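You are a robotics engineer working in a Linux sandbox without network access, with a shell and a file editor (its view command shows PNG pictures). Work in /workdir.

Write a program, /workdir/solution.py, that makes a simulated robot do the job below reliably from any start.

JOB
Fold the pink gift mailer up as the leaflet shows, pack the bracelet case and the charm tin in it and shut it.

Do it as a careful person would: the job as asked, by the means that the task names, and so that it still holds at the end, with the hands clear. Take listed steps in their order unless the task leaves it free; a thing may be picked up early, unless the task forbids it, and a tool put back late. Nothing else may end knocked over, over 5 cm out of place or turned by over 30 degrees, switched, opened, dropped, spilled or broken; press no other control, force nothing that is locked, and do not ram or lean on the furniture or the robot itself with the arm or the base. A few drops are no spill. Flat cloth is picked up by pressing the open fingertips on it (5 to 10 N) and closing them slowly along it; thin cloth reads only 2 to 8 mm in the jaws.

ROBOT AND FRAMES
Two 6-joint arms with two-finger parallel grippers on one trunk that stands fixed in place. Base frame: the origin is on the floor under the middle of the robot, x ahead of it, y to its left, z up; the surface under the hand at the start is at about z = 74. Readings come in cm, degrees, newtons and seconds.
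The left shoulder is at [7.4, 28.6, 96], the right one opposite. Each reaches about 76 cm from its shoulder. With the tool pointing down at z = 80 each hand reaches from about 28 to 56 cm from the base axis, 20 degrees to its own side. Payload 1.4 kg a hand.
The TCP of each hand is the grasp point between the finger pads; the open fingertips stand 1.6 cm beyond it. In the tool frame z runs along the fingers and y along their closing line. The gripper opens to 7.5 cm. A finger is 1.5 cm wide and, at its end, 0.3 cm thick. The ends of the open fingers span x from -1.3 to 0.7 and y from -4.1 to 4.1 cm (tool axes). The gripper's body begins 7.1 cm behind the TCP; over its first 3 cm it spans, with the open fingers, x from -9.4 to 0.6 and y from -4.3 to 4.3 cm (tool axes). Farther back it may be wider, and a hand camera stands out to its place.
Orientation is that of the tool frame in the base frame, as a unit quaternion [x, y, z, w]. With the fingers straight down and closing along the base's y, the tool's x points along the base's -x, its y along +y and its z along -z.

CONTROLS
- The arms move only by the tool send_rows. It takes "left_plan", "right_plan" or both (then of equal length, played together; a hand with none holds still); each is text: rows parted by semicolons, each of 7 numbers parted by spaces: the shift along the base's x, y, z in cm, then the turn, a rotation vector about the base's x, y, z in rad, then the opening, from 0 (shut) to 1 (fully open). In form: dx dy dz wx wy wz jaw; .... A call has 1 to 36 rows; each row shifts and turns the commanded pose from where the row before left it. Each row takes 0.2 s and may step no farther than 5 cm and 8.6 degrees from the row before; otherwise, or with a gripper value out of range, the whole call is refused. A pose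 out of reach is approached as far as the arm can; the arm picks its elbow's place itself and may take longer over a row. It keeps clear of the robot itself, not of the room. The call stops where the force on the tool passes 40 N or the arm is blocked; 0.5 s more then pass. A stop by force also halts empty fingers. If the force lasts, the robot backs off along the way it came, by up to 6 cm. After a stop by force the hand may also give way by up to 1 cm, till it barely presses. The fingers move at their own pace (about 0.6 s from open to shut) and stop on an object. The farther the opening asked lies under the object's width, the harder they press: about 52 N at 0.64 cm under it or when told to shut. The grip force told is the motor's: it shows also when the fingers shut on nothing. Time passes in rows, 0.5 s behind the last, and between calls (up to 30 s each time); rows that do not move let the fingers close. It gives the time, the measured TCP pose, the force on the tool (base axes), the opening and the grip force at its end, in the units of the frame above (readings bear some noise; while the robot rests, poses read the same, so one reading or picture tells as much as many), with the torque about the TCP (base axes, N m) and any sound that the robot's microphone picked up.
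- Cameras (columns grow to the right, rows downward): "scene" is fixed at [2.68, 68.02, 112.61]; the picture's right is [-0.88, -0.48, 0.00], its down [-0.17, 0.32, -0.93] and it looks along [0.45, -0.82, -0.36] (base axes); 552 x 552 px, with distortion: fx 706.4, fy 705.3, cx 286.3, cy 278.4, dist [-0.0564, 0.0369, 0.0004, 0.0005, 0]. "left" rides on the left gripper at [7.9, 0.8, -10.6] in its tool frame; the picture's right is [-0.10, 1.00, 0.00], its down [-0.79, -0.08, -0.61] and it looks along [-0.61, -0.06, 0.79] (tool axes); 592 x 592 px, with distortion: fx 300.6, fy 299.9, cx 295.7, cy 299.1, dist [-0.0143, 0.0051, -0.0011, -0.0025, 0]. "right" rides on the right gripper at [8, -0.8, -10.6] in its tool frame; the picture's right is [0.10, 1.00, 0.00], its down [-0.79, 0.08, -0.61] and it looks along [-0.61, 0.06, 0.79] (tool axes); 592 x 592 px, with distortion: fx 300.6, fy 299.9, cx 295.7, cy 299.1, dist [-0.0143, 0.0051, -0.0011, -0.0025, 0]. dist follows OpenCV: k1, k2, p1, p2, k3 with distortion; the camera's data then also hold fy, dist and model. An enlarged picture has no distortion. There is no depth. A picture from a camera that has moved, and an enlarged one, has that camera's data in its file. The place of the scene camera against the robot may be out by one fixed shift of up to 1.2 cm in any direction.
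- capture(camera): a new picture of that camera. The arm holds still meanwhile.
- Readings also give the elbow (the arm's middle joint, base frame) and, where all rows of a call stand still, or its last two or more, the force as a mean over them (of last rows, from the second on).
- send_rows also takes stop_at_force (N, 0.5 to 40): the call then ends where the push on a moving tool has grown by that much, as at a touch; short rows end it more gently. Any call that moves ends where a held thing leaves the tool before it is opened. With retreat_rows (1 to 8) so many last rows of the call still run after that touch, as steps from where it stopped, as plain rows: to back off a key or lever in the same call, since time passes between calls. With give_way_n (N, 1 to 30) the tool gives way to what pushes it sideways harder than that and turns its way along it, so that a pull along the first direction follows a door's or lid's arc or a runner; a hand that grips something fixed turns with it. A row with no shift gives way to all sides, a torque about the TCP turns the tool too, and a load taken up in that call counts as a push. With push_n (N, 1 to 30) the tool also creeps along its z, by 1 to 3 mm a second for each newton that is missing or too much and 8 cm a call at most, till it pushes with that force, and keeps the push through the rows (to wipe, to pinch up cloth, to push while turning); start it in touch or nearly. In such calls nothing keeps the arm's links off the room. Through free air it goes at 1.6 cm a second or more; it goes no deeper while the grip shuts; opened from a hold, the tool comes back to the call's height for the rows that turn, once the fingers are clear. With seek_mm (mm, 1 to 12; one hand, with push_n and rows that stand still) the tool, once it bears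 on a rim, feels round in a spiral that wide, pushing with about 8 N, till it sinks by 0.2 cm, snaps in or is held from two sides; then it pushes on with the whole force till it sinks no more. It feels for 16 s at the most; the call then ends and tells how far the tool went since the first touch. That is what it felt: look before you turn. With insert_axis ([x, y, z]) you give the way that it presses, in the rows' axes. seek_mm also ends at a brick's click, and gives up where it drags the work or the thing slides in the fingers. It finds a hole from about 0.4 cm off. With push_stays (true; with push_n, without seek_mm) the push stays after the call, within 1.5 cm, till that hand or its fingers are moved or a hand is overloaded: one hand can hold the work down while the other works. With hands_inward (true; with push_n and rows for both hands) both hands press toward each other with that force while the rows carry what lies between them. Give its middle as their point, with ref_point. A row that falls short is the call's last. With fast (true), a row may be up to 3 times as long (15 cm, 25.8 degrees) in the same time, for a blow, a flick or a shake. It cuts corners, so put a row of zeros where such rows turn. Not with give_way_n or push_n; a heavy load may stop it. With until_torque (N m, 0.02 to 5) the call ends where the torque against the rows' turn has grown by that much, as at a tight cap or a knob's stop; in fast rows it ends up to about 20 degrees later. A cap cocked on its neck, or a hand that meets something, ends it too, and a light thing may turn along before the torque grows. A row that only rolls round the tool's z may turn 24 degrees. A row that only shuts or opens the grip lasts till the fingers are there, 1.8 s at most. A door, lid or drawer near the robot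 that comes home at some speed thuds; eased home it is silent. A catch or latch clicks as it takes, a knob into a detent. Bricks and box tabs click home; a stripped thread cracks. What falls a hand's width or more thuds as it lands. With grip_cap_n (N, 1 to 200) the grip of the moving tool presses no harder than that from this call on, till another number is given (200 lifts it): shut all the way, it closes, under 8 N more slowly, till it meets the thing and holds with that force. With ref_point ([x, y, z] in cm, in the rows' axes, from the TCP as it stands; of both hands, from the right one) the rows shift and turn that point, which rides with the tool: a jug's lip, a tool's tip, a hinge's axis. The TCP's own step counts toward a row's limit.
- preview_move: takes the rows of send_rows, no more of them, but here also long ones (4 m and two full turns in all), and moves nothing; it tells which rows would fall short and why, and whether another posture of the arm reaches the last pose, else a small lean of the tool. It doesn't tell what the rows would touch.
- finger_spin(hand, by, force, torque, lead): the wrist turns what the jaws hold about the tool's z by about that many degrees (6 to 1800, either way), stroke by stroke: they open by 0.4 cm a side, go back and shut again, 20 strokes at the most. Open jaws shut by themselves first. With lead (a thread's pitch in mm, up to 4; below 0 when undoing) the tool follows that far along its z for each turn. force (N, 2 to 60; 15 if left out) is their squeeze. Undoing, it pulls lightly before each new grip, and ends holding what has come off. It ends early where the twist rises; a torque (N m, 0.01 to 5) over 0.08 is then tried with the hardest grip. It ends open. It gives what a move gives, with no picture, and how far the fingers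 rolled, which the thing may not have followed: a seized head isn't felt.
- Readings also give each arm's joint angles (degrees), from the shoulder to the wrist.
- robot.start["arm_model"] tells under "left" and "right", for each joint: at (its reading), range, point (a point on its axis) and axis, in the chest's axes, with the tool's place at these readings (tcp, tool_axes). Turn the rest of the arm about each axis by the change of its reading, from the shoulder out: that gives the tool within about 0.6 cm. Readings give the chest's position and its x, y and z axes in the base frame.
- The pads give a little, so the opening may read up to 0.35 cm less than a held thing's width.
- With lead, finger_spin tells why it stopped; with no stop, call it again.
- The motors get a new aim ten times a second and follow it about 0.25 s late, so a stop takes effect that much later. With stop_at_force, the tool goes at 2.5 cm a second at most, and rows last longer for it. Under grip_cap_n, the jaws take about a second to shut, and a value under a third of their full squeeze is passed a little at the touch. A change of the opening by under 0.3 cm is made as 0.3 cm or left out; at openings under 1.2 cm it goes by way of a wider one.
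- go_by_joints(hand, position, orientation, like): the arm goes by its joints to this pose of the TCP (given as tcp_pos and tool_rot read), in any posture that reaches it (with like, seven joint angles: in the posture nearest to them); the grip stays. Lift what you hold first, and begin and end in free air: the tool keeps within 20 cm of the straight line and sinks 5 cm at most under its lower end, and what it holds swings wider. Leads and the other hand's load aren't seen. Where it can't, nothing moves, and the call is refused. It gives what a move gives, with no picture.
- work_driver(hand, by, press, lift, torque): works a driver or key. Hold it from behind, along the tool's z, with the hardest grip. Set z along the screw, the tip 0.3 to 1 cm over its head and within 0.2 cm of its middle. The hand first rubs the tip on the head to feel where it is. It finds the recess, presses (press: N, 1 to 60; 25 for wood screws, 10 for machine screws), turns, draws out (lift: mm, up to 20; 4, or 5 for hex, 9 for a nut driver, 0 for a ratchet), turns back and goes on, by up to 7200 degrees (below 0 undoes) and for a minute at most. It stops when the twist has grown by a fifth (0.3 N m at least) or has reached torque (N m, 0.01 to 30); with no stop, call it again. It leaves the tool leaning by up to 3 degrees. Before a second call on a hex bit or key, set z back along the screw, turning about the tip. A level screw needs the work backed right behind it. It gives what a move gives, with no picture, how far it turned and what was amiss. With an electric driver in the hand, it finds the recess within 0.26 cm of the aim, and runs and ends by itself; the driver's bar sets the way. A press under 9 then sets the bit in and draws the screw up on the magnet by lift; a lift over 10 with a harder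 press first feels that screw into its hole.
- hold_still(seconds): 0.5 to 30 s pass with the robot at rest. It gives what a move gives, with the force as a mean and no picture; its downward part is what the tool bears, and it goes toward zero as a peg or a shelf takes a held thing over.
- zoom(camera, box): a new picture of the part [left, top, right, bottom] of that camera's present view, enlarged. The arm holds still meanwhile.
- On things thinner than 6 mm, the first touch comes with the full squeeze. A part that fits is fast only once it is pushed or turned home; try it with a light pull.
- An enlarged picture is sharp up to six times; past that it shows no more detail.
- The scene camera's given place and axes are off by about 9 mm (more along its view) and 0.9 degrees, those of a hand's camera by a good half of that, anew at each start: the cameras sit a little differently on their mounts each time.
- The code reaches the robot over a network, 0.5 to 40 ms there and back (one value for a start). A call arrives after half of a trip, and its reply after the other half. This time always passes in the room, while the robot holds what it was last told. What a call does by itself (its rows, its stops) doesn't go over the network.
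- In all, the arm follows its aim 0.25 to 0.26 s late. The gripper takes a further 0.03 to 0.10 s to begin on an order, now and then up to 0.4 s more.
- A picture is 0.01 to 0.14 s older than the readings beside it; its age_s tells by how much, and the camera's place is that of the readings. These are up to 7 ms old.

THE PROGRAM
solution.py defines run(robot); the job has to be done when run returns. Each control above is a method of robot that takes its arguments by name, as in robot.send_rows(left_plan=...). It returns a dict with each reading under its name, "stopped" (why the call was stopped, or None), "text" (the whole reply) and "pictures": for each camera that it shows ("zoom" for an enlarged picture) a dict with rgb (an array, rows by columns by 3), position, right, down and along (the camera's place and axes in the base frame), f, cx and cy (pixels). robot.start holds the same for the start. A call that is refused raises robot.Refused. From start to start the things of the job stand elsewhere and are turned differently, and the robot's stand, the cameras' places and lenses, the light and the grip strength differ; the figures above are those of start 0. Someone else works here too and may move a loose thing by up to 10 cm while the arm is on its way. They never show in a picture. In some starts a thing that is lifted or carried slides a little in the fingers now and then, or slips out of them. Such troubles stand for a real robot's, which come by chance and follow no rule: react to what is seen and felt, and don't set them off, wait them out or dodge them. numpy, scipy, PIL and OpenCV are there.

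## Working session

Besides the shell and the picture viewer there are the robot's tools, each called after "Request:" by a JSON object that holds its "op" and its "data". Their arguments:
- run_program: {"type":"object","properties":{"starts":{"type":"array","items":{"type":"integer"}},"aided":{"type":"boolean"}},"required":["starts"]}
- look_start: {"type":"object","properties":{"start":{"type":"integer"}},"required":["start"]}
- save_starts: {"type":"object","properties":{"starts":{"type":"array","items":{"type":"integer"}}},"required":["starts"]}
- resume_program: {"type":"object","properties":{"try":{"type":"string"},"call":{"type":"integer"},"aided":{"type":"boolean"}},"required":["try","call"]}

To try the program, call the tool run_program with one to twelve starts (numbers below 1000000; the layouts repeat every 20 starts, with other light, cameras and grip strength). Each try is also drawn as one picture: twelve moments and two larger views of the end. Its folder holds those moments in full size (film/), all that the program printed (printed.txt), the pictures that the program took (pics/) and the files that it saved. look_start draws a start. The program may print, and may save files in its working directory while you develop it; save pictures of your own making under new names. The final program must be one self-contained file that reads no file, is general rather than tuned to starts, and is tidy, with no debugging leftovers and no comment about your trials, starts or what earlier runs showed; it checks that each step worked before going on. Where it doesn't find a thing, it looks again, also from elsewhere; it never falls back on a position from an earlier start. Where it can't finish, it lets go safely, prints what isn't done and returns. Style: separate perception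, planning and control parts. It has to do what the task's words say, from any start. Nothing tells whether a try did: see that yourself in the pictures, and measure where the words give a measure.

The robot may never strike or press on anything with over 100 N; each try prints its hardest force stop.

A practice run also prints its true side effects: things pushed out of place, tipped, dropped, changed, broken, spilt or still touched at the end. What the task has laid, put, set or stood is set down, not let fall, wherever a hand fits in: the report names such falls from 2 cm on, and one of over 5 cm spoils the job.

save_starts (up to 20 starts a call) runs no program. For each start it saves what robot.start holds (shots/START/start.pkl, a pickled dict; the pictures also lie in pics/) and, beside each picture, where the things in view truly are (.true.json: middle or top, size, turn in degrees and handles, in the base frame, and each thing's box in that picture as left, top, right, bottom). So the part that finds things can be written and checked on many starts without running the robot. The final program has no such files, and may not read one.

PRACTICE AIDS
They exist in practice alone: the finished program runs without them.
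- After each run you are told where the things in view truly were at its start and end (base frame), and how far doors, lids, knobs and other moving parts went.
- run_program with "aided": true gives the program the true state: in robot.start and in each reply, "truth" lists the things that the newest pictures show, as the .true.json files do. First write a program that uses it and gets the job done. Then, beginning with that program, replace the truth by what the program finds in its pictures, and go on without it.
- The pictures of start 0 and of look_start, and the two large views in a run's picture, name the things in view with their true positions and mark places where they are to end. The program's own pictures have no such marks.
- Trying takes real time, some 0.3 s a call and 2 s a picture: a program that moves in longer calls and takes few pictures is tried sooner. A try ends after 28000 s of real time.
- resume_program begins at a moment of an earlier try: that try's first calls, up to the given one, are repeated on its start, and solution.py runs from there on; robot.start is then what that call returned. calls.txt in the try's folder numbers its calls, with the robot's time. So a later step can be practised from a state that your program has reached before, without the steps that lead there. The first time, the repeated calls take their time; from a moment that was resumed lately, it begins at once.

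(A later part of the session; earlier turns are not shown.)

```bash
cd /workdir; cat src/d_control.py src/e_planning.py
```

```text
# =============================================================================
# Control
# =============================================================================

JAW = 7.5
SERVO_GIVE = 1 / vec(5.2, 5.2, 5.2, 0.35, 0.35, 0.35)    # degrees per N m


class Station:
    """A place on a hand's way: the true pose, the opening, and the force exerted at the tool point ref."""

    def __init__(self, pose, jaw=None, push=(0, 0, 0), ref=TIP):
        self.pose, self.jaw, self.push, self.ref = pose, jaw, np.asarray(push, float), np.asarray(ref, float)

    @property
    def point(self):
        return carry(self.pose, self.ref)

    def shifted(self, shift):
        return Station(frame(None, shift) @ self.pose, self.jaw, self.push, self.ref)

    def toward(self, other, share):
        rotation = turn(np.degrees(turn_vector(other.pose[:3, :3] @ self.pose[:3, :3].T)), share) @ self.pose[:3, :3]
        ref = (1 - share) * self.ref + share * other.ref
        point = (1 - share) * self.point + share * other.point
        return Station(frame(rotation, point - rotation @ ref), (1 - share) * self.jaw + share * other.jaw,
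                       (1 - share) * self.push + share * other.push, ref)


class Control:
    """Moves the hands to true poses, by way of the estimate of the arms' errors."""

    def __init__(self, robot):
        self.robot = robot
        self.reading = robot.start
        chest = np.array(robot.start["chest position"], float)
        self.arms = {h: Arm(robot.start["arm_model"][h], chest) for h in HANDS}
        self.estimate = Estimate(self.arms)
        self.sent, self.aimed, self.station = {}, {}, {}
        for hand in HANDS:
            self.rebase(hand, min(JAW, round(self.opening(hand), 1)))

    # ---- readings

    def read_pose(self, hand):
        return frame(Rotation.from_quat(self.reading[hand + "_tool_rot"]).as_matrix(),
                     self.reading[hand + "_tcp_pos"])

    def joints(self, hand):
        return np.array(self.reading[hand + "_joint angles"], float)[JOINTS]

    def opening(self, hand):
        return self.reading[hand + "_grip_width"]

    def force(self, hand):
        return np.array(self.reading.get(hand + "_mean force", self.reading[hand + "_force"]), float)

    def pose(self, hand):
        """Where the tool truly is."""
        return self.estimate.correction(hand, self.joints(hand)) @ self.read_pose(hand)

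    def picture(self, camera, box=None):
        if box is None:
            data = self.robot.capture(camera=camera)["pictures"][camera]
        else:
            data = self.robot.zoom(camera=camera, box=[int(v) for v in box])["pictures"]["zoom"]
        if camera == "scene":
            return Picture(data, camera)
        return Picture(data, camera, self.joints(camera), self.read_pose(camera))

    # ---- from stations to rows

    def rebase(self, hand, jaw):
        """Takes the place where the hand stands as the place where it is told to be."""
        self.sent[hand], self.aimed[hand] = self.read_pose(hand), self.joints(hand)
        self.station[hand] = Station(self.pose(hand), jaw)

    def joints_for(self, hand, station, seed):
        """The joint aims that bring the tool to a station with its force, and the miss."""
        arm = self.arms[hand]
        for _ in range(3):
            offsets, shoulder = self.estimate.arm_errors(hand, seed)
            goal = invert(shoulder) @ station.pose
            true, _ = arm.solve(goal, seed + offsets, margin=-8)
            seed, change = true - offsets, np.abs(true - offsets - seed).max()
            if change < 4:
                break
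        pose, points, axes = arm.chain(true)
        torque = np.cross(axes, carry(pose, station.ref) - points) @ station.push / 100
        joints = seed + torque * (SERVO_GIVE + self.estimate.sag(hand))
        allowed = np.clip(joints, arm.limits[:, 0] + 1.5, arm.limits[:, 1] - 1.5)
        reached = arm.chain(true + allowed - joints)[0]
        miss = np.r_[goal[:3, 3] - reached[:3, 3], 15 * turn_vector(goal[:3, :3] @ reached[:3, :3].T)]
        return allowed, np.linalg.norm(miss)

    def reaches(self, hand, station):
        return self.joints_for(hand, station, self.aimed[hand])[1] < 0.1

    def rows(self, hand, stations, step):
        """Stations and joint aims, row by row, along straight lines."""
        out, last, joints = [], self.station[hand], self.aimed[hand]
        for station in stations:
            station = Station(station.pose, last.jaw if station.jaw is None else station.jaw, station.push, station.ref)
            way = np.linalg.norm(carry(last.pose, station.ref) - station.point)
            angle = np.degrees(np.linalg.norm(turn_vector(station.pose[:3, :3] @ last.pose[:3, :3].T)))
            push = np.linalg.norm(station.push - last.push)
            count = int(np.ceil(max(way / step, angle / min(7.0, 2 + 3 * step), push / 8, 1e-6)))
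            for k in range(1, count + 1):
                between = last.toward(station, k / count)
                joints, miss = self.joints_for(hand, between, joints)
                if miss > 0.3:
                    raise Trouble(f"the {hand} hand cannot reach along its path")
                out.append((between, joints))
            last = station
        return out

    def send(self, rows, **options):
        """Sends rows, each a station and joint aims for one or both hands; returns why they were cut short."""
        plans = {hand: [] for hand in rows[0]}
        for row in rows:
            for hand, (station, joints) in row.items():
                pose, last = self.arms[hand].chain(joints)[0], self.sent[hand]
                numbers = [*(pose[:3, 3] - last[:3, 3]), *turn_vector(pose[:3, :3] @ last[:3, :3].T),
                           np.clip(station.jaw / JAW, 0, 1)]
                plans[hand].append(" ".join(f"{v:.5f}" for v in numbers))
                self.station[hand], self.aimed[hand], self.sent[hand] = station, joints, pose
        self.reading = self.robot.send_rows(**{hand + "_plan": "; ".join(plan) for hand, plan in plans.items()},
                                            **options)
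        return self.reading["stopped"] or next((k for k in self.reading if "out of reach" in k), None)

    def split(self, rows):
        """The same rows, with more put between those that lie too far apart."""
        out, last = [], dict(self.aimed)
        for row in rows:
            count = 1
            for hand, (_, joints) in row.items():
                step = invert(self.arms[hand].chain(last[hand])[0]) @ self.arms[hand].chain(joints)[0]
                count = max(count, np.linalg.norm(step[:3, 3]) / 4.4, np.degrees(np.linalg.norm(turn_vector(step[:3, :3]))) / 7.6)
            for share in np.linspace(0, 1, int(np.ceil(count)) + 1)[1:]:
                out.append({hand: (station, last[hand] + share * (joints - last[hand]))
                            for hand, (station, joints) in row.items()})
            last.update({hand: joints for hand, (_, joints) in row.items()})
        return out

    def play(self, paths, **options):
        """Plays paths for one or both hands, and goes on where card only slipped from between the fingers."""
        length = max(len(path) for path in paths.values())
        rows = self.split([{hand: path[min(k, len(path) - 1)] for hand, path in paths.items()} for k in range(length)])
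        slips = 0
        while rows:
            fault = self.send(rows[:36], **options)
            if not fault:
                rows = rows[36:]
                continue
            still = {hand: (self.station[hand], self.aimed[hand]) for hand in HANDS}
            for hand in HANDS:
                self.rebase(hand, self.station[hand].jaw)
            slips += 1
            if "left the tool" not in fault or slips > 6:
                raise Trouble(f"a move was cut short: {fault}")
            stopped_in = re.search(r"row (\d+)", fault)
            done = min(int(stopped_in.group(1)) if stopped_in else 36, len(rows), 36) - 1
            rows = self.split([{**still, **row} for row in rows[done:]])

    def move(self, hand, *stations, step=3.0, rest=0, **options):
        path = self.rows(hand, stations, step)
        self.play({hand: path + path[-1:] * rest}, **options)

    def settle(self, hand, station, tries=3, within=0.15):
        """Shifts the aim till the tool has caught up with a station that it trails."""
        shift = np.zeros(3)
        for _ in range(tries):
            miss = station.point - carry(self.pose(hand), station.ref)
            if np.linalg.norm(miss) < within:
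                break
            shift += np.clip(0.8 * miss, -1, 1)
            self.move(hand, station.shifted(shift), step=1.0)

    def move_both(self, step=3.0, **stations):
        """Moves both hands so that they pass their stations together."""
        for pair in zip(*stations.values()):
            self.play({hand: self.rows(hand, [station], step) for hand, station in zip(stations, pair)})

    def swing(self, **stations):
        """Takes hands through free air by their joints."""
        paths = {}
        for hand, station in stations.items():
            start = self.aimed[hand]
            goal, miss = self.joints_for(hand, station, start)
            if miss > 0.3:
                raise Trouble(f"the {hand} hand cannot reach its place")
            station = Station(station.pose, self.station[hand].jaw if station.jaw is None else station.jaw, ref=station.ref)
            count = int(np.ceil(max((np.abs(goal - start) / (3, 3, 4, 5, 5, 5)).max(), 1)))
            paths[hand] = [(station, start + (goal - start) * k / count) for k in range(1, count + 1)]
        self.play(paths)

    def grip(self, hand, jaw, rows=5, **options):
        now = self.station[hand]
        self.play({hand: [(Station(now.pose, jaw, now.push, now.ref), self.aimed[hand])] * rows}, **options)

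    def wait(self, seconds):
        self.reading = self.robot.hold_still(seconds=seconds)

    def bear_down(self, hand, station, start=0.5):
        """Sets the tool down by feel and presses with a station's push; returns how far that lifts the aim."""
        bare, wanted = Station(station.pose, station.jaw, ref=station.ref), -station.push[2]
        for lift in np.arange(start, -2.0, -0.3):
            self.move(hand, bare.shifted(lift * EZ), step=1.0)
            if self.force(hand)[2] > 9:
                break
        else:
            raise Trouble(f"the {hand} hand finds nothing to press on")
        tips = [carry(self.arms[hand].chain(self.joints_for(hand, s, self.aimed[hand])[0])[0], s.ref) for s in (bare, station)]
        give = (tips[0][2] - tips[1][2]) / wanted
        lift += give * (0.7 * self.force(hand)[2] + 0.3 * wanted)
        for _ in range(6):
            self.move(hand, station.shifted(lift * EZ), step=1.0, rest=1)
            excess = self.force(hand)[2] - wanted
            if abs(excess) < 2.5:
                break
            lift += np.clip(0.6 * give * excess, -0.5, 0.5)
        return lift

    def press_along(self, hand, stations, lift, chunk=3, **options):
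        """Follows stations that press down, keeping their push by feel; returns the last lift of the aim."""
        for first in range(0, len(stations), chunk):
            part = stations[first:first + chunk]
            self.move(hand, *[station.shifted(lift * EZ) for station in part], step=0.8, **options)
            lift += np.clip((self.force(hand)[2] + part[-1].push[2]) / 45, -0.2, 0.4)
        return lift

# =============================================================================
# Planning
# =============================================================================

OWN = {"left": 1, "right": -1}
OTHER = {"left": "right", "right": "left"}
SETTING_TIME = 8.0


def tool_pose(point, heading, lean=0.0, toward=0.0, ref=TIP):
    """The tool with its point ref at a place, turned by heading and leaning toward a bearing."""
    rotation = turn(vec(-sin(toward), cos(toward), 0), lean) @ turn(EZ, heading) @ FINGERS_DOWN
    return frame(rotation, np.asarray(point, float) - rotation @ ref)


def fingertip(side, gap):
    """The tool point at the end of one finger."""
    return TIP + (0, side * (gap / 2 + 0.12), 0)


class Crease:
    """The place where a panel that lies on the table is worked: on its hinge, facing out by a bearing."""

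    def __init__(self, x, y, bearing, width):
        self.origin, self.bearing, self.width = vec(x, y, 0), bearing, width
        self.out = vec(cos(bearing), sin(bearing), 0)

    def point(self, out, up):
        return self.origin + out * self.out + up * EZ


class Job:
    def __init__(self, robot):
        self.control = Control(robot)
        self.estimate = self.control.estimate

    # ---- places and ways

    def at(self, point, heading, lean=0.0, toward=0.0, jaw=None, push=(0, 0, 0), ref=TIP):
        """A station in the mailer's axes, with heights from the table."""
        x, y, _, _, _, yaw = self.estimate.mean[Estimate.POSE]
        base = frame(turn(EZ, yaw), (x, y, TABLE))
        return Station(base @ tool_pose(point, heading, lean, toward, ref), jaw, base[:3, :3] @ vec(*push), ref)

    def travel_height(self):
        """A height at which the fingertips clear the mailer as it stands."""
        frames = self.estimate.frames()
        return 3.0 + max(carry(frames[name], np.c_[panel.outline, np.zeros(len(panel.outline))])[:, 2].max()
                         for name, panel in PANELS.items())

    def raised(self, hand, station, height):
        """A station lifted to a height, and leant toward the shoulder if it is out of reach there."""
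        point = vec(*station.point[:2], max(height, station.point[2]))
        axis = unit(np.cross(EZ, self.control.arms[hand].points[0] - point))
        for lean in (0, 8, 16, 24):
            rotation = turn(axis, lean) @ station.pose[:3, :3]
            leant = Station(frame(rotation, point - rotation @ station.ref), station.jaw, ref=station.ref)
            if self.control.reaches(hand, leant):
                break
        return leant

    def rise(self, hand, height=None):
        now, height = self.control.station[hand], height or self.travel_height()
        if now.point[2] < height - 0.5:
            self.control.move(hand, self.raised(hand, now, height))

    def come_over(self, hand, station, height=None):
        height = height or self.travel_height()
        self.rise(hand, height)
        self.control.swing(**{hand: self.raised(hand, station, height)})

    def park(self, hand):
        self.rise(hand, self.travel_height() + 3)
        self.control.swing(**{hand: Station(tool_pose((28, OWN[hand] * 36, TABLE + 18), -OWN[hand] * 20))})

    def hold_down(self, hand, x, y, heading, lean, toward, force=20):
        def press(height, push=0):
            return self.at((x, y, height), heading, lean, toward, 0, (0, 0, -push))

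        self.come_over(hand, press(2))
        self.control.move(hand, press(1.2))
        self.control.bear_down(hand, press(CARD, force))

    # ---- folds

    def lift_edge(self, hand, crease, heading, tilt=-3):
        """Bends a flat panel up: one fingertip pins its parent while the other pad carries its edge."""
        control, width = self.control, crease.width
        inset = (JAW - width) * 0.62
        inner = -np.sign(vec(-sin(heading), cos(heading), 0) @ crease.out)

        def pinch(roll, gap, press, jaw, height=0.0):
            return self.at(crease.point(-inset, CARD + height), heading, roll, crease.bearing + 180,
                           jaw, (0, 0, -press), fingertip(inner, gap))

        self.come_over(hand, pinch(tilt, JAW, 0, JAW))
        control.move(hand, pinch(tilt, JAW, 0, JAW, 1.4), grip_cap_n=12)
        lift = control.bear_down(hand, pinch(tilt, JAW, 22, JAW), 0.8)
        self.note("down", hand)
        lift = control.press_along(hand, [pinch(tilt, width + inset, 22, width - 1)] * 6, lift, chunk=6)
        self.note("shut", hand)
        roll, gap = tilt, control.opening(hand)
        if gap > width + 0.1:
            def edge(angle):
                return vec(control.opening(hand) - width * (1 - cos(angle)) + 0.15 * sin(angle),
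                           width * sin(angle) - 0.15 * cos(angle) - 0.15)

            offset, path = edge(0) @ vec(-sin(tilt), cos(tilt)), []
            for angle in range(4, 49, 4):
                gap = np.sqrt(edge(angle) @ edge(angle) - offset ** 2)
                roll = np.degrees(np.arctan2(*edge(angle)[::-1]) - np.arctan2(offset, gap))
                path.append(pinch(roll, gap, 22, width - 1))
            for k in range(0, 12, 3):
                lift = control.press_along(hand, path[k:k + 3], lift)
                self.note("roll", hand)
            control.wait(4)
            self.note("lifted", hand)
        held = control.opening(hand) > width - 0.5
        control.move(hand, pinch(roll, gap, 22, JAW, lift), pinch(roll - 5, JAW, 10, JAW, lift / 2),
                     pinch(min(roll, 12), JAW, 5, JAW), pinch(min(roll, 10), JAW, 0, JAW, 3), step=0.8)
        return held

    def fold_over(self, hand, crease, heading, lean, toward, start, end):
        """Carries a lifted panel over, well past upright, and lets the crease set."""
        control, width = self.control, crease.width

        def finger(out, up, push=(0, 0)):
            return self.at(crease.point(out, up), heading, lean, toward, 0, push[0] * crease.out + push[1] * EZ)

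        def on_edge(angle):
            return finger(width * cos(angle) + 0.45, max(width * sin(angle) - 1.0, 0.5), (angle / 20 - 5, 2))

        def on_face(angle, force=0):
            radius = width - np.interp(angle, (100, 150), (0.9, 1.5))
            return finger(radius * cos(angle), CARD / 2 + radius * sin(angle), (-force * sin(angle), force * cos(angle)))

        self.come_over(hand, finger(width + 1.5, 3))
        control.move(hand, finger(width + 1.5, 2), grip_cap_n=200)
        control.move(hand, finger(width + 1.2, 0.6), finger(width * cos(start) + 0.5, 0.6),
                     *[on_edge(a) for a in np.arange(start, 60, 10)], step=0.6)
        self.note("edge", hand)
        control.move(hand, *[on_face(a, 3) for a in [*range(70, end, 10), end]], step=1.5)
        control.settle(hand, on_face(end, 3))
        control.wait(SETTING_TIME)
        self.note("over", hand)
        control.move(hand, *[on_face(a) for a in range(end - 10, int(0.6 * end) - 10, -10)], finger(3.5, width - 0.9), step=1.5)

    def grip_side(self, hand, side, y):
        """Takes a standing side wall by its top edge and keeps it nearly upright."""
        def grip(angle, jaw):
            station = self.at((side * (SIDE_X + 3.0 / np.tan(np.radians(angle))), y, 3.2), -OWN[hand] * 90, 35,
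                              OWN[hand] * 90, jaw)
            tilt = small_frame(0.0, self.estimate.floor[:3, 1] * side * 4, station.point)
            return Station(tilt @ station.pose, jaw)

        angle = self.estimate.angles[SIDES[side] + " side"]
        self.come_over(hand, grip(angle, 4))
        self.control.move(hand, grip(angle, 4), step=2, grip_cap_n=30)
        self.control.move(hand, grip(86, 0), rest=5)

    def let_go(self, hand, jaw=4):
        self.control.grip(hand, jaw, rows=3)
        self.rise(hand)

    def fold_ear(self, hand, side, end, start, stop):
        """Sweeps an ear in, well past square, and lets the crease set."""
        control = self.control
        hinge = vec(side * (SIDE_X + 0.15), end * EAR_Y, 2.5)

        def finger(angle, force=0.0, clear=0.7):
            along, normal = vec(-side * sin(angle), end * cos(angle), 0), vec(side * cos(angle), end * sin(angle), 0)
            radius = np.interp(angle, (90, 140), (4.8, 3.9))
            return self.at(hinge + radius * along + clear * normal, -end * 90, 38, end * 90, 0, -force * normal)

        self.come_over(hand, finger(start, clear=2.6))
        control.move(hand, finger(start, clear=2.6))
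        control.move(hand, *[finger(a, a / 70) for a in [*np.arange(start, stop, 15), stop]], step=1.0)
        control.settle(hand, finger(stop, stop / 70))
        control.wait(SETTING_TIME)
        self.note("held", hand)
        control.move(hand, *[finger(a) for a in (120, 100, 80, 60)], step=1.5)

    def pinch_front(self):
        """The left hand holds the tray down by its front wall."""
        def pinch(z, jaw, push=0):
            return self.at((0, 7.3, z), 0, jaw=jaw, push=(0, 0, -push))

        self.come_over("left", pinch(8, 4))
        self.control.move("left", pinch(3.8, 4), step=2, grip_cap_n=30)
        self.control.grip("left", 0)
        self.control.move("left", pinch(3.8, 0, 5))

    def lid_point(self, panel, y, back, lid, flap=0.0, out=0.0):
        """A point on the middle line of a panel behind the floor, so far off its outer face (mailer axes)."""
        angles = dict(self.estimate.angles, back=back, lid=lid, flap=flap)
        return carry(panel_frames(frame(None, EZ * CARD / 2), angles)[panel], (0, y, -out))

    def lift_lid(self):
        """Lifts the lid by its flap till it stays off the table."""
        control, flap = self.control, self.estimate.angles["flap"]

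        def grip(back, jaw, depth=2.3):
            lid = min(back / 2, 8)
            return self.at(self.lid_point("flap", FLAP_END + depth, back, lid, flap), 0, 90 - flap - back - lid, -90, jaw)

        self.come_over("right", grip(0, 3, -2))
        control.move("right", grip(0, 3, -2), grip(0, 3), step=1.5, grip_cap_n=30)
        control.grip("right", 0)
        self.note("flap gripped", "right")
        control.move("right", *[grip(back, 0) for back in range(6, 37, 6)], step=1.5)
        control.wait(4)
        self.note("lid lifted", "right")
        control.move("right", *[grip(back, 0) for back in (30, 24, 18)], step=1.5)
        control.grip("right", 3, rows=3)
        control.move("right", grip(18, 3, -3))

    def behind_lid(self, back, lid, radius, lean=48):
        """The right fingertips on the lid's outer face, so far from its hinge."""
        return self.at(self.lid_point("lid", LID_Y - radius, back, lid, out=0.45), 0, lean, -90, 0)

    def raise_back(self):
        """Takes the lid from below and pushes the back wall upright."""
        control, angles, lean = self.control, self.estimate.angles, 48
        along, under = vec(0, sin(lean), -cos(lean)), vec(0, -cos(lean), -sin(lean))

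        def finger(point):
            return self.at(np.maximum(point, (0, -99, 0.7)), 0, lean, -90, 0)

        def under_end(rise):
            end = self.lid_point("lid", FLAP_Y, angles["back"] + 0.6 * rise, angles["lid"] + 0.4 * rise)
            return end + 2 * along + 0.65 * under

        start = under_end(0) + (0, -0.5, -0.7)
        self.come_over("right", finger(start - 7 * EY))
        control.move("right", finger(start - 7 * EY + EZ), finger(start - 4 * EY), finger(start), step=2)
        rises = np.arange(0, 76 - angles["back"] - angles["lid"], 6)
        for k in range(0, len(rises), 3):
            control.move("right", *[finger(under_end(rise)) for rise in rises[k:k + 3]], step=1.5)
            self.note("under", "right")
        for point in ((0, -14, 14), (0, -11.4, 10), (0, -10, 5), (0, -8.2, 5)):
            control.move("right", finger(point), step=1.5)
            self.note("push", "right")
        control.settle("right", finger((0, -8.2, 5)), tries=1)
        self.note("back up", "right")

    def note(self, tag, hand):
        show(self.control, tag + str(self.control.force(OTHER[hand]).round()), hand)
```

```bash
cd /workdir; cat dev/harness.py dev/mock.py dev/last.sh dev/mont.py; sed -n '/^def run/,$p' dev/probe_shut.py; head -20 dev/probe_shut.py
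```

```text
import sys, glob, pickle, os, time, traceback
import numpy as np
np.set_printoptions(precision=2, suppress=True, linewidth=200)
for f in sorted(glob.glob('/workdir/src/*.py')): exec(compile(open(f).read(), f, 'exec'), globals())
TN={'left side':'far side','right side':'near side','left front ear':'far front ear','right front ear':'near front ear','left back ear':'far back ear','right back ear':'near back ear','front wall':'front','wall top':'roll','inner wall':'inner','back wall':'back','lid':'lid','lid flap':'flap','left lid wing':'far wing','right lid wing':'near wing'}
SH={'far side':'fS','near side':'nS','far front ear':'fFE','near front ear':'nFE','far back ear':'fBE','near back ear':'nBE','front':'F','roll':'R','inner':'I','back':'B','lid':'L','flap':'Fl','far wing':'fW','near wing':'nW'}
LOG=None
def log(*a):
    global LOG
    if LOG is None: LOG=open('log.txt','w')
    print(*a,file=LOG,flush=True)
class Spy:
    """Wraps the robot: counts calls, keeps the truth, logs sounds."""
    def __init__(s,r): s.r=r; s.start=r.start; s.Refused=r.Refused; s.n=0; s.T={}; s.fresh=set(); s.note(r.start); s.t=0
    def note(s,o):
        s.fresh=set()
        for t in o.get('truth',[]):
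            n=t['name'].replace('pink gift mailer ',''); n=TN.get(n,n); s.T[n]=t; s.fresh.add(n)
        s.t=o.get('t',getattr(s,'t',0))
    def __getattr__(s,k):
        f=getattr(s.r,k)
        def g(**kw):
            o=f(**kw); s.n+=1; s.note(o)
            if o.get('stopped'): log('  STOP',s.n,o['stopped'][:90],o['left_force'],o['right_force'])
            for l in o['text'].split('\n'):
                if any(w in l for w in ('sound','short','heard','click','reach','thud')): log('  TEXT',s.n,l[:260])
            return o
        return g
    def ang(s): return {h:s.T[h]['now'] for h in HINGES if h in s.T}
    def box(s):
        m=s.T['pink gift mailer']; return np.array(m['centre']),(m['yaw']%360)-180
    def line(s,only=None):
        if 'pink gift mailer' not in s.T: return ''
        c,y=s.box(); b='box %.1f %.1f %.1f y%.0f t%.0f | '%(*c,y,s.T['pink gift mailer']['tilt']); k=np.r_[c,y/4,s.T['pink gift mailer']['tilt']/4]
        if np.abs(k-s.__dict__.get('lastbox',0)).max()<0.15: b='| '
        else: s.lastbox=k
        return b+' '.join('%s=%.0f%s'%(SH[h],a,'' if h in s.fresh else '?') for h,a in s.ang().items() if abs(a-s.__dict__.setdefault('seen',{}).get(h,0))>0.9 and not s.seen.update({h:a}))
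REC=[]
def show(c,tag,*hands):
    out=''
    REC.append(dict(tag=tag,reading={k:v for k,v in c.reading.items() if k not in('pictures','truth','text')},aimed=dict(c.aimed))); pickle.dump((REC,c.arms),open('rec.pkl','wb'))
    for h in hands:
        B=invert(c.estimate.floor); st=c.station[h]; p=carry(B@c.pose(h),st.ref); a=carry(B,st.point); out+=' %s%s lag%s F%s'%(h[0],(p+(0,0,0.15)).round(1),(p-a).round(1),(B[:3,:3]@c.force(h)).round(0))+(' w%.2f g%.0f'%(c.opening(h),c.reading[h+'_grasp_force']) if c.opening(h)>0.1 else '')
    log('#%d %s'%(c.robot.n,tag),out,c.robot.line())
def checkpoint(obj,c,name):
    """Saves the program's state at the present call, for resume_program."""
    r=c.robot; c.robot=None
    try: pickle.dump(dict(obj=obj,n=r.n,T=r.T),open(f'ck_{name}.pkl','wb'))
    finally: c.robot=r
    log('CHECKPOINT',name,'call',r.n)
def restore(robot,path):
    d=pickle.load(open(path,'rb')); r=Spy(robot); r.n=d['n']; r.T={**d['T'],**r.T}; o=d['obj']; c=getattr(o,'control',o); c.robot=r
    if not hasattr(c,'station'): c.station={h:Station(c.estimate.correction(h,c.aimed[h])@c.sent[h],c.jaw[h]*7.5) for h in HANDS}
    return o,r
def tool(at,heading,lean=0,toward=0,ref=TIP):
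    R=turn(vec(-sin(toward),cos(toward),0),lean)@turn(EZ,heading)@FINGERS_DOWN
    return frame(R,np.asarray(at,float)-R@ref)
def M(c,at,heading,lean=0,toward=0,ref=TIP,jaw=None,push=(0,0,0)):
    """Station given in mailer axes, z from the table."""
    x,y,_,_,_,yaw=c.estimate.mean[c.estimate.POSE]
    return Station(frame(turn(EZ,yaw),(x,y,TABLE))@tool(at,heading,lean,toward,ref),jaw,turn(EZ,yaw)@np.array(push,float),ref)
def sync(c):
    cen,yaw=c.robot.box(); e=c.estimate; e.mean[54:56]=cen[:2]; e.mean[59]=yaw
def both(c,step=3.0,rest=0,**kw):
    opts={k:kw.pop(k) for k in list(kw) if k not in HANDS}
    paths={h:c.rows(h,ps,step) for h,ps in kw.items()}
    return c.play({h:p+p[-1:]*rest for h,p in paths.items()},**opts)
def job_from(robot,path):
    o,r=restore(robot,path)
    if isinstance(o,Control):
        j=Job.__new__(Job); j.control=o; j.estimate=o.estimate; o=j
    return o,o.control,r
def sync(c):
    r=c.robot; cen,yaw=r.box(); e=c.estimate; e.mean[54:56]=cen[:2]
    if abs(wrap(e.mean[59]-yaw))>0.7: e.mean[59]=yaw
    for h,a in r.ang().items(): e.mean[e.index(h)]=a

TRACK=[]
_play=Control.play
def _spy_play(self,paths,**kw):
    last={h:self.aimed[h] for h in paths}
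    sl=self.__dict__.setdefault('dev_slack',{h:np.zeros(6) for h in HANDS})
    for h,p in paths.items():
        for st,q in p: sl[h]=np.clip(sl[h]+(q-last[h])/0.6,-1,1); last[h]=q
    _play(self,paths,**kw)
    who=traceback.extract_stack()[-3].name
    for h in paths: TRACK.append((h,who,self.aimed[h],sl[h].copy(),self.joints(h),self.arms[h].gravity(self.joints(h)),self.force(h)))
    pickle.dump(TRACK,open('track.pkl','wb'))
Control.play=_spy_play
"""Dry run of solution.py on a purely kinematic robot (blank pictures): catches crashes and reach faults."""
import sys,os,pickle,json,runpy
sys.path.insert(0,'/workdir/dev')
from harness import *
from clear import *
CONTROL=[None]
_play=Control.play
def play(self,*a,**k): CONTROL[0]=self; return _play(self,*a,**k)
Control.play=play
class Mock:
    class Refused(Exception): pass
    def __init__(s,i,ck=None):
        s.start=pickle.load(open(f'/workdir/shots/{i}/start.pkl','rb')); T={}
        for c in ['scene','left','right']:
            for t in json.load(open(f'/workdir/shots/{i}/pics/000_{c}.true.json'))['things']: T[t['name']]=t
        s.start['truth']=list(T.values()); s.cur={k:v for k,v in s.start.items() if k!='pictures'}
        s.arms={h:Arm(s.start['arm_model'][h],np.array(s.start['chest position'])) for h in HANDS}
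        s.mount={h:invert(s.pose(h))@Picture(s.start['pictures'][h],h).pose for h in HANDS}
        if ck:
            s.start['truth']=[]
            o=pickle.load(open(ck,'rb'))['obj']; c=getattr(o,'control',o); s.cur={k:v for k,v in c.reading.items() if k not in('pictures','truth')}
        s.cur['text']=''; s.cur['stopped']=None; s.P={h:s.pose(h) for h in HANDS}
    def pose(s,h): return frame(Rotation.from_quat(s.cur[h+'_tool_rot']).as_matrix(),s.cur[h+'_tcp_pos'])
    def send_rows(s,left_plan=None,right_plan=None,**kw):
        s.cur=dict(s.cur); s.k=getattr(s,'k',0)+1
        R={h:np.array([[float(v) for v in r.split()] for r in pl.split(';')]) for h,pl in (('left',left_plan),('right',right_plan)) if pl}
        q={h:np.array(s.cur[h+'_joint angles'])[JOINTS] for h in HANDS}; n=len(next(iter(R.values()))); assert n<=36; G=[]
        for k in range(n):
            for h in R:
                r=R[h][k]; assert np.linalg.norm(r[:3])<=5 and np.degrees(np.linalg.norm(r[3:6]))<=8.6 and 0<=r[6]<=1,r
                s.P[h]=frame(cv2.Rodrigues(r[3:6])[0]@s.P[h][:3,:3],s.P[h][:3,3]+r[:3]); q[h],_=s.arms[h].solve(s.P[h],q[h],0)
            C={h:s.arms[h].chain(q[h]) for h in HANDS}
            G.append((hand_gap(C['left'],C['right']),min(body_gap(C[h]) for h in R),min(np.vstack(hull(C[h][0],0)[1:])[:,2].min() for h in R)-TABLE))
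        G=np.min(G,0)
        if (G<(4.0,2.0,0.7)).any():
            fr=[f for f in traceback.extract_stack() if 'planning' in f.filename or 'solution' in f.filename]
            print('CLOSE call',s.k,list(R),'hands %.1f body %.1f table %.1f'%tuple(G),' > '.join('%s:%d'%(f.name,f.lineno) for f in fr))
        for h in R:
            s.cur[h+'_tcp_pos']=s.P[h][:3,3].tolist(); s.cur[h+'_tool_rot']=Rotation.from_matrix(s.P[h][:3,:3]).as_quat().tolist()
            s.cur[h+'_joint angles']=np.insert(q[h],2,0).tolist(); s.cur[h+'_grip_width']=R[h][-1,6]*7.5
            s.cur.pop(h+'_mean force',None); st=CONTROL[0].station[h]; s.cur[h+'_force']=list(-st.push+(0,0,10*(not st.push.any() and any(f.name=='bear_down' for f in traceback.extract_stack()))))
            if any(f.name=='lift_edge' for f in traceback.extract_stack()): s.cur[h+'_grip_width']=max(6.5,s.cur[h+'_grip_width'])
        s.cur['t']+=0.2*n+0.5
        return s.cur
    def hold_still(s,seconds): return s.cur
    def capture(s,camera):
        p=dict(s.start['pictures'][camera]); p['rgb']=p['rgb']*0+100
        if camera!='scene':
            T=s.P[camera]@s.mount[camera]; p.update(position=T[:3,3],right=T[:3,0],down=T[:3,1],along=T[:3,2])
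        return dict(text='',stopped=None,pictures={camera:p,'zoom':p})
    def zoom(s,camera,box): return s.capture(camera)
if __name__=='__main__':
    sys.argv[2:]=[os.path.abspath(a) for a in sys.argv[2:]]; os.makedirs('/tmp/mock',exist_ok=True); os.chdir('/tmp/mock')
    runpy.run_path('/workdir/solution.py')['run'](Mock(int(sys.argv[1]),sys.argv[2] if len(sys.argv)>2 else None)); print('mock ok')
#!/bin/bash
cd /workdir; d=$(ls -d runs/* | sort -t/ -k2 -n | tail -1); echo $d; tail -${1:-60} $d/log.txt; tail -8 $d/printed.txt | cut -c1-300
import sys,cv2,numpy as np,glob,os
def mont(files,out='/tmp/a.png',cols=3,size=592):
    ims=[]
    for f in files:
        im=cv2.imread(f); im=cv2.resize(im,(size,int(size*im.shape[0]/im.shape[1])),interpolation=cv2.INTER_AREA if im.shape[1]>size else cv2.INTER_CUBIC)
        cv2.putText(im,os.path.basename(f)[:-4],(5,18),0,0.55,(0,255,255),2); ims.append(im)
    H=max(i.shape[0] for i in ims)
    ims=[np.vstack([i,np.zeros((H-i.shape[0],size,3),np.uint8)]) for i in ims]
    while len(ims)%cols: ims.append(np.zeros_like(ims[0]))
    cv2.imwrite(out,np.vstack([np.hstack(ims[i:i+cols]) for i in range(0,len(ims),cols)]))
if __name__=='__main__':
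    a=sys.argv[1:]; cols=int(a[0]); size=int(a[1]); mont(a[2:],cols=cols,size=size)
def run(robot):
    j,c,r=job_from(robot,'/workdir/runs/045_start14/ck_back.pkl')
    mock=type(robot).__name__=='Mock'
    def look(t,**a):
        c.picture('scene'); sync(c); show(c,t)
    R,L='right','left'
    def lid(a,rad,lean=48,gap=0,force=None):
        n=vec(0,cos(a),-sin(a)); force=22/rad if force is None else force
        return j.at(j.lid_point('lid',LID_Y-rad,90,a,out=0.2),0,lean,-90,gap,force*n,fingertip(1,gap))
    c.move(R,j.behind_lid(78,0,0.0),j.behind_lid(80,3,6),lid(5,7.5),lid(15,7.5),step=1); j.note('lid15',R)
    def stop(z,lean,gap): return j.at((0,7.7,z),0,lean,90,gap,ref=fingertip(1,gap))
    c.move(L,stop(3.8,0,1.2),rest=2); c.move(L,stop(4.2,0,3),stop(5.2,15,3),stop(5.3,55,3),stop(5.3,55,1.8),step=1); show(c,'backstop',L,R)
    for a in (35,52):
        c.move(R,lid(a-10,7.5),lid(a,7.5),step=0.8); j.note('lid%d'%a,R)
    look('half')
    c.move(R,lid(54,7.3,24),lid(54,7,24,7.5),step=0.8,rest=3); j.note('open',R)
    c.move(R,lid(60,6.5,38,7.5),step=0.8); j.note('roll',R)
    c.settle(R,lid(60,6.5,38,7.5)); look('half'); j.note('set',R)
    checkpoint(j,c,'half')
    def tip(y,z,lean=55,push=0): return j.at((0,y,z),0,lean,90,0,(0,-push,0))
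    def flap(a,f): return j.at(j.lid_point('flap',FLAP_Y-3.8,90,a,f,out=0.35),0,55,90,0,(0,-max(f-65,0)/14,0))
    c.move(L,tip(12.5,6.5),tip(14,11),tip(12,14.5),flap(58,35),step=2)
    for f in (60,80,100,112):
        c.move(L,flap(58,f-10),flap(58,f),step=0.8); show(c,'flap%d'%f,L,R)
    def held(a,force=None):
        lean=np.interp(a,(60,90),(38,12)); return lid(a,np.interp(a,(60,75,90),(6.5,7.0,7.3)),lean,7.5,force)
    for a,l in ((66,tip(5.5,8.4,55,3)),(72,tip(5.7,7.3,55,3)),(77,tip(6.3,7.2,55,3))):
        c.move_both(step=0.8,left=[l],right=[held(a,5)]); show(c,'in%d'%a,L,R)
    look('in')
    checkpoint(j,c,'in')
    c.move(L,tip(12,8.5),step=1.5); show(c,'off',L)
    for a in (82,86,90,93):
        c.move(R,held(a,8),step=0.6); show(c,'down',R)
    c.wait(10); look('held')
    for a in (90,86,80):
        c.move(R,held(a,0),step=0.6); show(c,'up',R)
    c.move(R,held(80,0).shifted((0,-1.5,0)),held(80,0).shifted((0,-5,8)),step=1.5); j.park(L)
    c.wait(10); look('end')
    c.picture('scene',(200,230,440,470))
    c.wait(30); look('end')
import sys,re; sys.path.insert(0,'/workdir/dev')
from harness import *
def run(robot):
    j,c,r=job_from(robot,'/workdir/runs/045_start14/ck_back.pkl')
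    mock=type(robot).__name__=='Mock'
    def look(t,**a):
        c.picture('scene'); sync(c); show(c,t)
    R,L='right','left'
    def lid(a,rad,lean=48,gap=0,force=None):
        n=vec(0,cos(a),-sin(a)); force=22/rad if force is None else force
        return j.at(j.lid_point('lid',LID_Y-rad,90,a,out=0.2),0,lean,-90,gap,force*n,fingertip(1,gap))
    c.move(R,j.behind_lid(78,0,0.0),j.behind_lid(80,3,6),lid(5,7.5),lid(15,7.5),step=1); j.note('lid15',R)
    def stop(z,lean,gap): return j.at((0,7.7,z),0,lean,90,gap,ref=fingertip(1,gap))
    c.move(L,stop(3.8,0,1.2),rest=2); c.move(L,stop(4.2,0,3),stop(5.2,15,3),stop(5.3,55,3),stop(5.3,55,1.8),step=1); show(c,'backstop',L,R)
    for a in (35,52):
        c.move(R,lid(a-10,7.5),lid(a,7.5),step=0.8); j.note('lid%d'%a,R)
    look('half')
    c.move(R,lid(54,7.3,24),lid(54,7,24,7.5),step=0.8,rest=3); j.note('open',R)
    c.move(R,lid(60,6.5,38,7.5),step=0.8); j.note('roll',R)
    c.settle(R,lid(60,6.5,38,7.5)); look('half'); j.note('set',R)
```

```bash
cd /workdir; cat dev/ortho.py dev/layouts.py; ls shots/14 shots/14/pics; cat shots/14/pics/*scene.true.json | head -c 2500; ls runs/045_start14; sed -n '/^def run/,$p' runs/045_start14/solution.py
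```

```text
import sys; sys.path.insert(0,'/workdir/dev')
from harness import *
S=3.0
def grid():
    xs=np.arange(85,5,-1/S); ys=np.arange(62,-68,-1/S); X,Y=np.meshgrid(xs,ys,indexing='ij'); return np.dstack([X,Y,X*0+74])
def px(p): p=np.array(p); return np.c_[(62-p[:,1])*S,(85-p[:,0])*S].astype(np.int32)
if __name__=='__main__':
  G=grid(); ims=[]
  for i in range(20):
    st=pickle.load(open(f'/workdir/shots/{i}/start.pkl','rb')); out=np.zeros(G.shape,np.uint8)
    for cam in ('scene','left','right'):
        p=Picture(st['pictures'][cam],cam); uv=p.project(p.pose,G).astype(np.float32); ok=p.inside(uv)
        im=cv2.remap(p.rgb,uv[...,0],uv[...,1],cv2.INTER_LINEAR)
        if cam!='scene': ok&=(uv[...,1]<400)&(im.max(2)>70)
        out[ok]=im[ok]
    out=out[...,::-1].copy()
    for p in PANELS.values(): cv2.polylines(out,[px(p.outline+(38,4))],True,(255,255,0),1)
    cv2.putText(out,str(i),(5,20),0,0.6,(0,255,255),2); ims.append(out)
  cv2.imwrite('/tmp/a.png',np.vstack([np.hstack(ims[k:k+4]) for k in range(0,20,4)]))
import json,glob,numpy as np,cv2,sys
sys.path.insert(0,'/workdir/dev')
from harness import *
def things(i):
    out=[]
    for c in ['scene','left','right']:
        for t in json.load(open(f'/workdir/shots/{i}/pics/000_{c}.true.json'))['things']:
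            if 'size' in t and 'centre' in t and not any(o['name']==t['name'] and o['centre']==t['centre'] for o in out): out.append(t)
    return out
if __name__=='__main__':
  ims=[]
  for i in range(20):
    im=np.full((300,360,3),255,np.uint8); P=lambda p:np.c_[180-np.array(p)[:,1]*2.6,290-np.array(p)[:,0]*3.2*2.6/3.2*1.0].astype(np.int32)
    s=''
    for t in things(i):
        R=turn(EZ,t['yaw'])[:2,:2]; c=np.array(t['centre'][:2]); a,b=np.array(t['size'][:2])/2
        if t['name']=='pink gift mailer':
            for p in PANELS.values(): cv2.polylines(im,[P(p.outline@(-R).T+c)],True,(200,0,200),1)
        else: cv2.polylines(im,[P(np.array([[a,b],[a,-b],[-a,-b],[-a,b]])@R.T+c)],True,(0,0,0),1)
        if 'leaf' in t['name'] or t['name'] not in('pink gift mailer','bracelet case','charm tin'): s+=' %s%s y%.0f'%(t['name'][:12],t['centre'][:2],t['yaw'])
    for p in PANELS.values(): cv2.polylines(im,[P(p.outline+(38,4))],True,(180,220,180),1)
    cv2.line(im,*map(tuple,P([[12.5,-60],[12.5,60]]).tolist()),(255,0,0),1); cv2.putText(im,str(i),(5,20),0,0.6,(0,0,0),2); ims.append(im[50:]if 0 else im); print(i,s)
  cv2.imwrite('/tmp/a.png',np.vstack([np.hstack(ims[k:k+5]) for k in range(0,20,5)]))
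shots/14:
pics
start.pkl

shots/14/pics:
000_left.json
000_left.png
000_left.true.json
000_right.json
000_right.png
000_right.true.json
000_scene.json
000_scene.png
000_scene.true.json
{"time_s": 0.0, "things": [{"name": "pink gift mailer", "centre": [38.2, 3.9, 74.1], "size": [17.3, 15.3, 0.3], "yaw": 177.0, "tilt": 0, "foot_top_z": [74.0, 74.3], "box": [223, 315, 393, 388]}, {"name": "bracelet case", "centre": [41.8, -40.7, 74.9], "size": [8.4, 5.4, 1.8], "yaw": 24.0, "tilt": 0, "foot_top_z": [74.0, 75.8], "box": [362, 240, 411, 257]}, {"name": "pink gift mailer inside", "top": [38.2, 3.7, 74.3], "size": [14.6, 11.6], "yaw": 177.0}, {"name": "charm tin", "centre": [38.3, 33.7, 74.8], "size": [5.0, 5.0, 1.7], "yaw": -66.0, "tilt": 0, "foot_top_z": [74.0, 75.7], "box": [159, 440, 213, 484]}, {"name": "pink gift mailer wall top", "centre": [38.8, 17.6, 74.1], "moves": "turns", "axis": [1.0, -0.05, 0.0], "pivot": [38.8, 17.2, 74.1], "now": -0.0, "shut_open": [90.0, 0.0], "box": [197, 374, 327, 411]}, {"name": "pink gift mailer front wall", "centre": [38.7, 14.4, 74.1], "moves": "turns", "axis": [1.0, -0.05, 0.0], "pivot": [38.5, 11.5, 74.1], "now": -0.0, "shut_open": [90.0, 0.0], "box": [196, 356, 350, 411]}, {"name": "pink gift mailer inner wall", "centre": [38.9, 20.7, 74.1], "handles": [[39.0, 22.7, 74.1]], "moves": "turns", "axis": [1.0, -0.05, 0.0], "pivot": [38.8, 17.9, 74.1], "now": -0.0, "shut_open": [90.0, 0.0], "box": [171, 377, 324, 436]}, {"name": "pink gift mailer right front ear", "centre": [27.2, 14.6, 74.1], "handles": [[27.7, 16.9, 74.1]], "moves": "turns", "axis": [1.0, -0.05, 0.0], "pivot": [26.9, 11.7, 74.1], "now": -0.0, "shut_open": [90.0, 0.0], "box": [332, 386, 395, 420]}, {"name": "pink gift mailer left front ear", "centre": [50.1, 13.6, 74.1], "handles":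 [[49.1, 15.9, 74.1]], "moves": "turns", "axis": [1.0, -0.05, 0.0], "pivot": [50.1, 10.6, 74.1], "now": -0.0, "shut_open": [90.0, 0.0], "box": [167, 346, 222, 375]}, {"name": "pink gift mailer right lid wing", "centre": [26.8, -16.5, 74.1], "handles": [[24.9, -17.8, 74.1]], "moves": "turns", "axis": [0.05, 1.0, 0.0], "pivot": [29.0, -16.3, 74.1], "now": 0.0, "shut_open": [90.0, 0.0], "box": [405, 293, 459, 324]}, {"name": "pink gift mailer right side", "centre": [26.7, 4.4, 74.1], "moves": "turns", "axis": [0.05, 1.0, 0.0], "pivot": [29.5, 4.3, 74.1], "now": -0.0, "shut_open": [90.0, 0.0], "box": [350, 339, 434, 398]}, {"name": "pink gift mailer lid", "centre": [37.2, -16.6, 74.1], "moves": "turns", "axis": [-1.0, 0.05, 0.0], "pivot": [37.6, -9.5, 74.1], "now": 0.0, "shut_open": [90.0, 0.0], "box": [300, 275, 434, 323]}, {"name": "pink gift mailer right back ear", calls.txt
ck_back.pkl
ck_lid.pkl
ck_packed.pkl
film
film.png
log.txt
pics
printed.txt
rec.pkl
solution.py
track.pkl
def run(robot):
    j,c,r=job_from(robot,'/workdir/runs/044_start14/ck_wings.pkl')
    mock=type(robot).__name__=='Mock'
    def look(t,**a):
        c.picture('scene'); sync(c); show(c,t)
        if mock:
            for k,v in a.items(): j.estimate.mean[j.estimate.index(k.replace('_',' '))]=v
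    look('start')
    j.pinch_front(); look('pinch',flap=63)
    for s in (1,-1):
        for stop in (142,150):
            j.fold_ear('right',s,-1,70,stop); j.rise('right'); look('ear')
            if mock or r.ang()[SIDES[s]+' back ear']>89: break
    j.let_go('left'); j.park('left')
    for name,h,hd_put,put in (('bracelet case','right',90,(3.2,-0.2)),('charm tin','left',0,(-3.6,-0.2))):
        t=r.T[name]; x,y,_=t['centre']; hd=(t['yaw']+60)%180-60 if h=='right' else -20
        def S(p,hd,jaw): return Station(tool_pose(vec(p[0],p[1],TABLE+p[2]),hd),jaw)
        c.move(h,j.raised(h,c.station[h],TABLE+10)); c.swing(**{h:S((x,y,10),hd,7.5)})
        c.move(h,S((x,y,3),hd,7.5),grip_cap_n=200); c.move(h,S((x,y,0.5),hd,7.5),step=1); c.settle(h,S((x,y,0.5),hd,7.5)); show(c,'at',h)
        c.grip(h,0); show(c,'grip',h)
        c.move(h,S((x,y,8.5),hd,0),step=2); show(c,'lift',h)
        def B(x,y,z,jaw=0): return j.at((x,y,z),hd_put,jaw=jaw)
        c.move(h,B(*put,8.5)); c.settle(h,B(*put,8.5)); look('over')
        c.move(h,B(*put,2),step=2); c.move(h,B(*put,0.8),step=0.6); c.settle(h,B(*put,0.8)); show(c,'down',h)
        c.grip(h,c.opening(h)+1.2,rows=4); c.move(h,B(*put,9,None)); look('put'); log(r.T[name])
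        if h=='right': c.move(h,B(0,-30,9,None))
    checkpoint(j,c,'packed')
    j.pinch_front(); j.lift_lid(); look('lid',lid=14,flap=63)
    checkpoint(j,c,'lid')
    j.raise_back(); c.wait(5); look('up',back=90,flap=63)
    checkpoint(j,c,'back')
```

```bash
cd /workdir; python3 dev/ortho.py; python3 -c "
import cv2; im=cv2.imread('/tmp/a.png'); print(im.shape)"
```

```text
(1200, 1560, 3)
```

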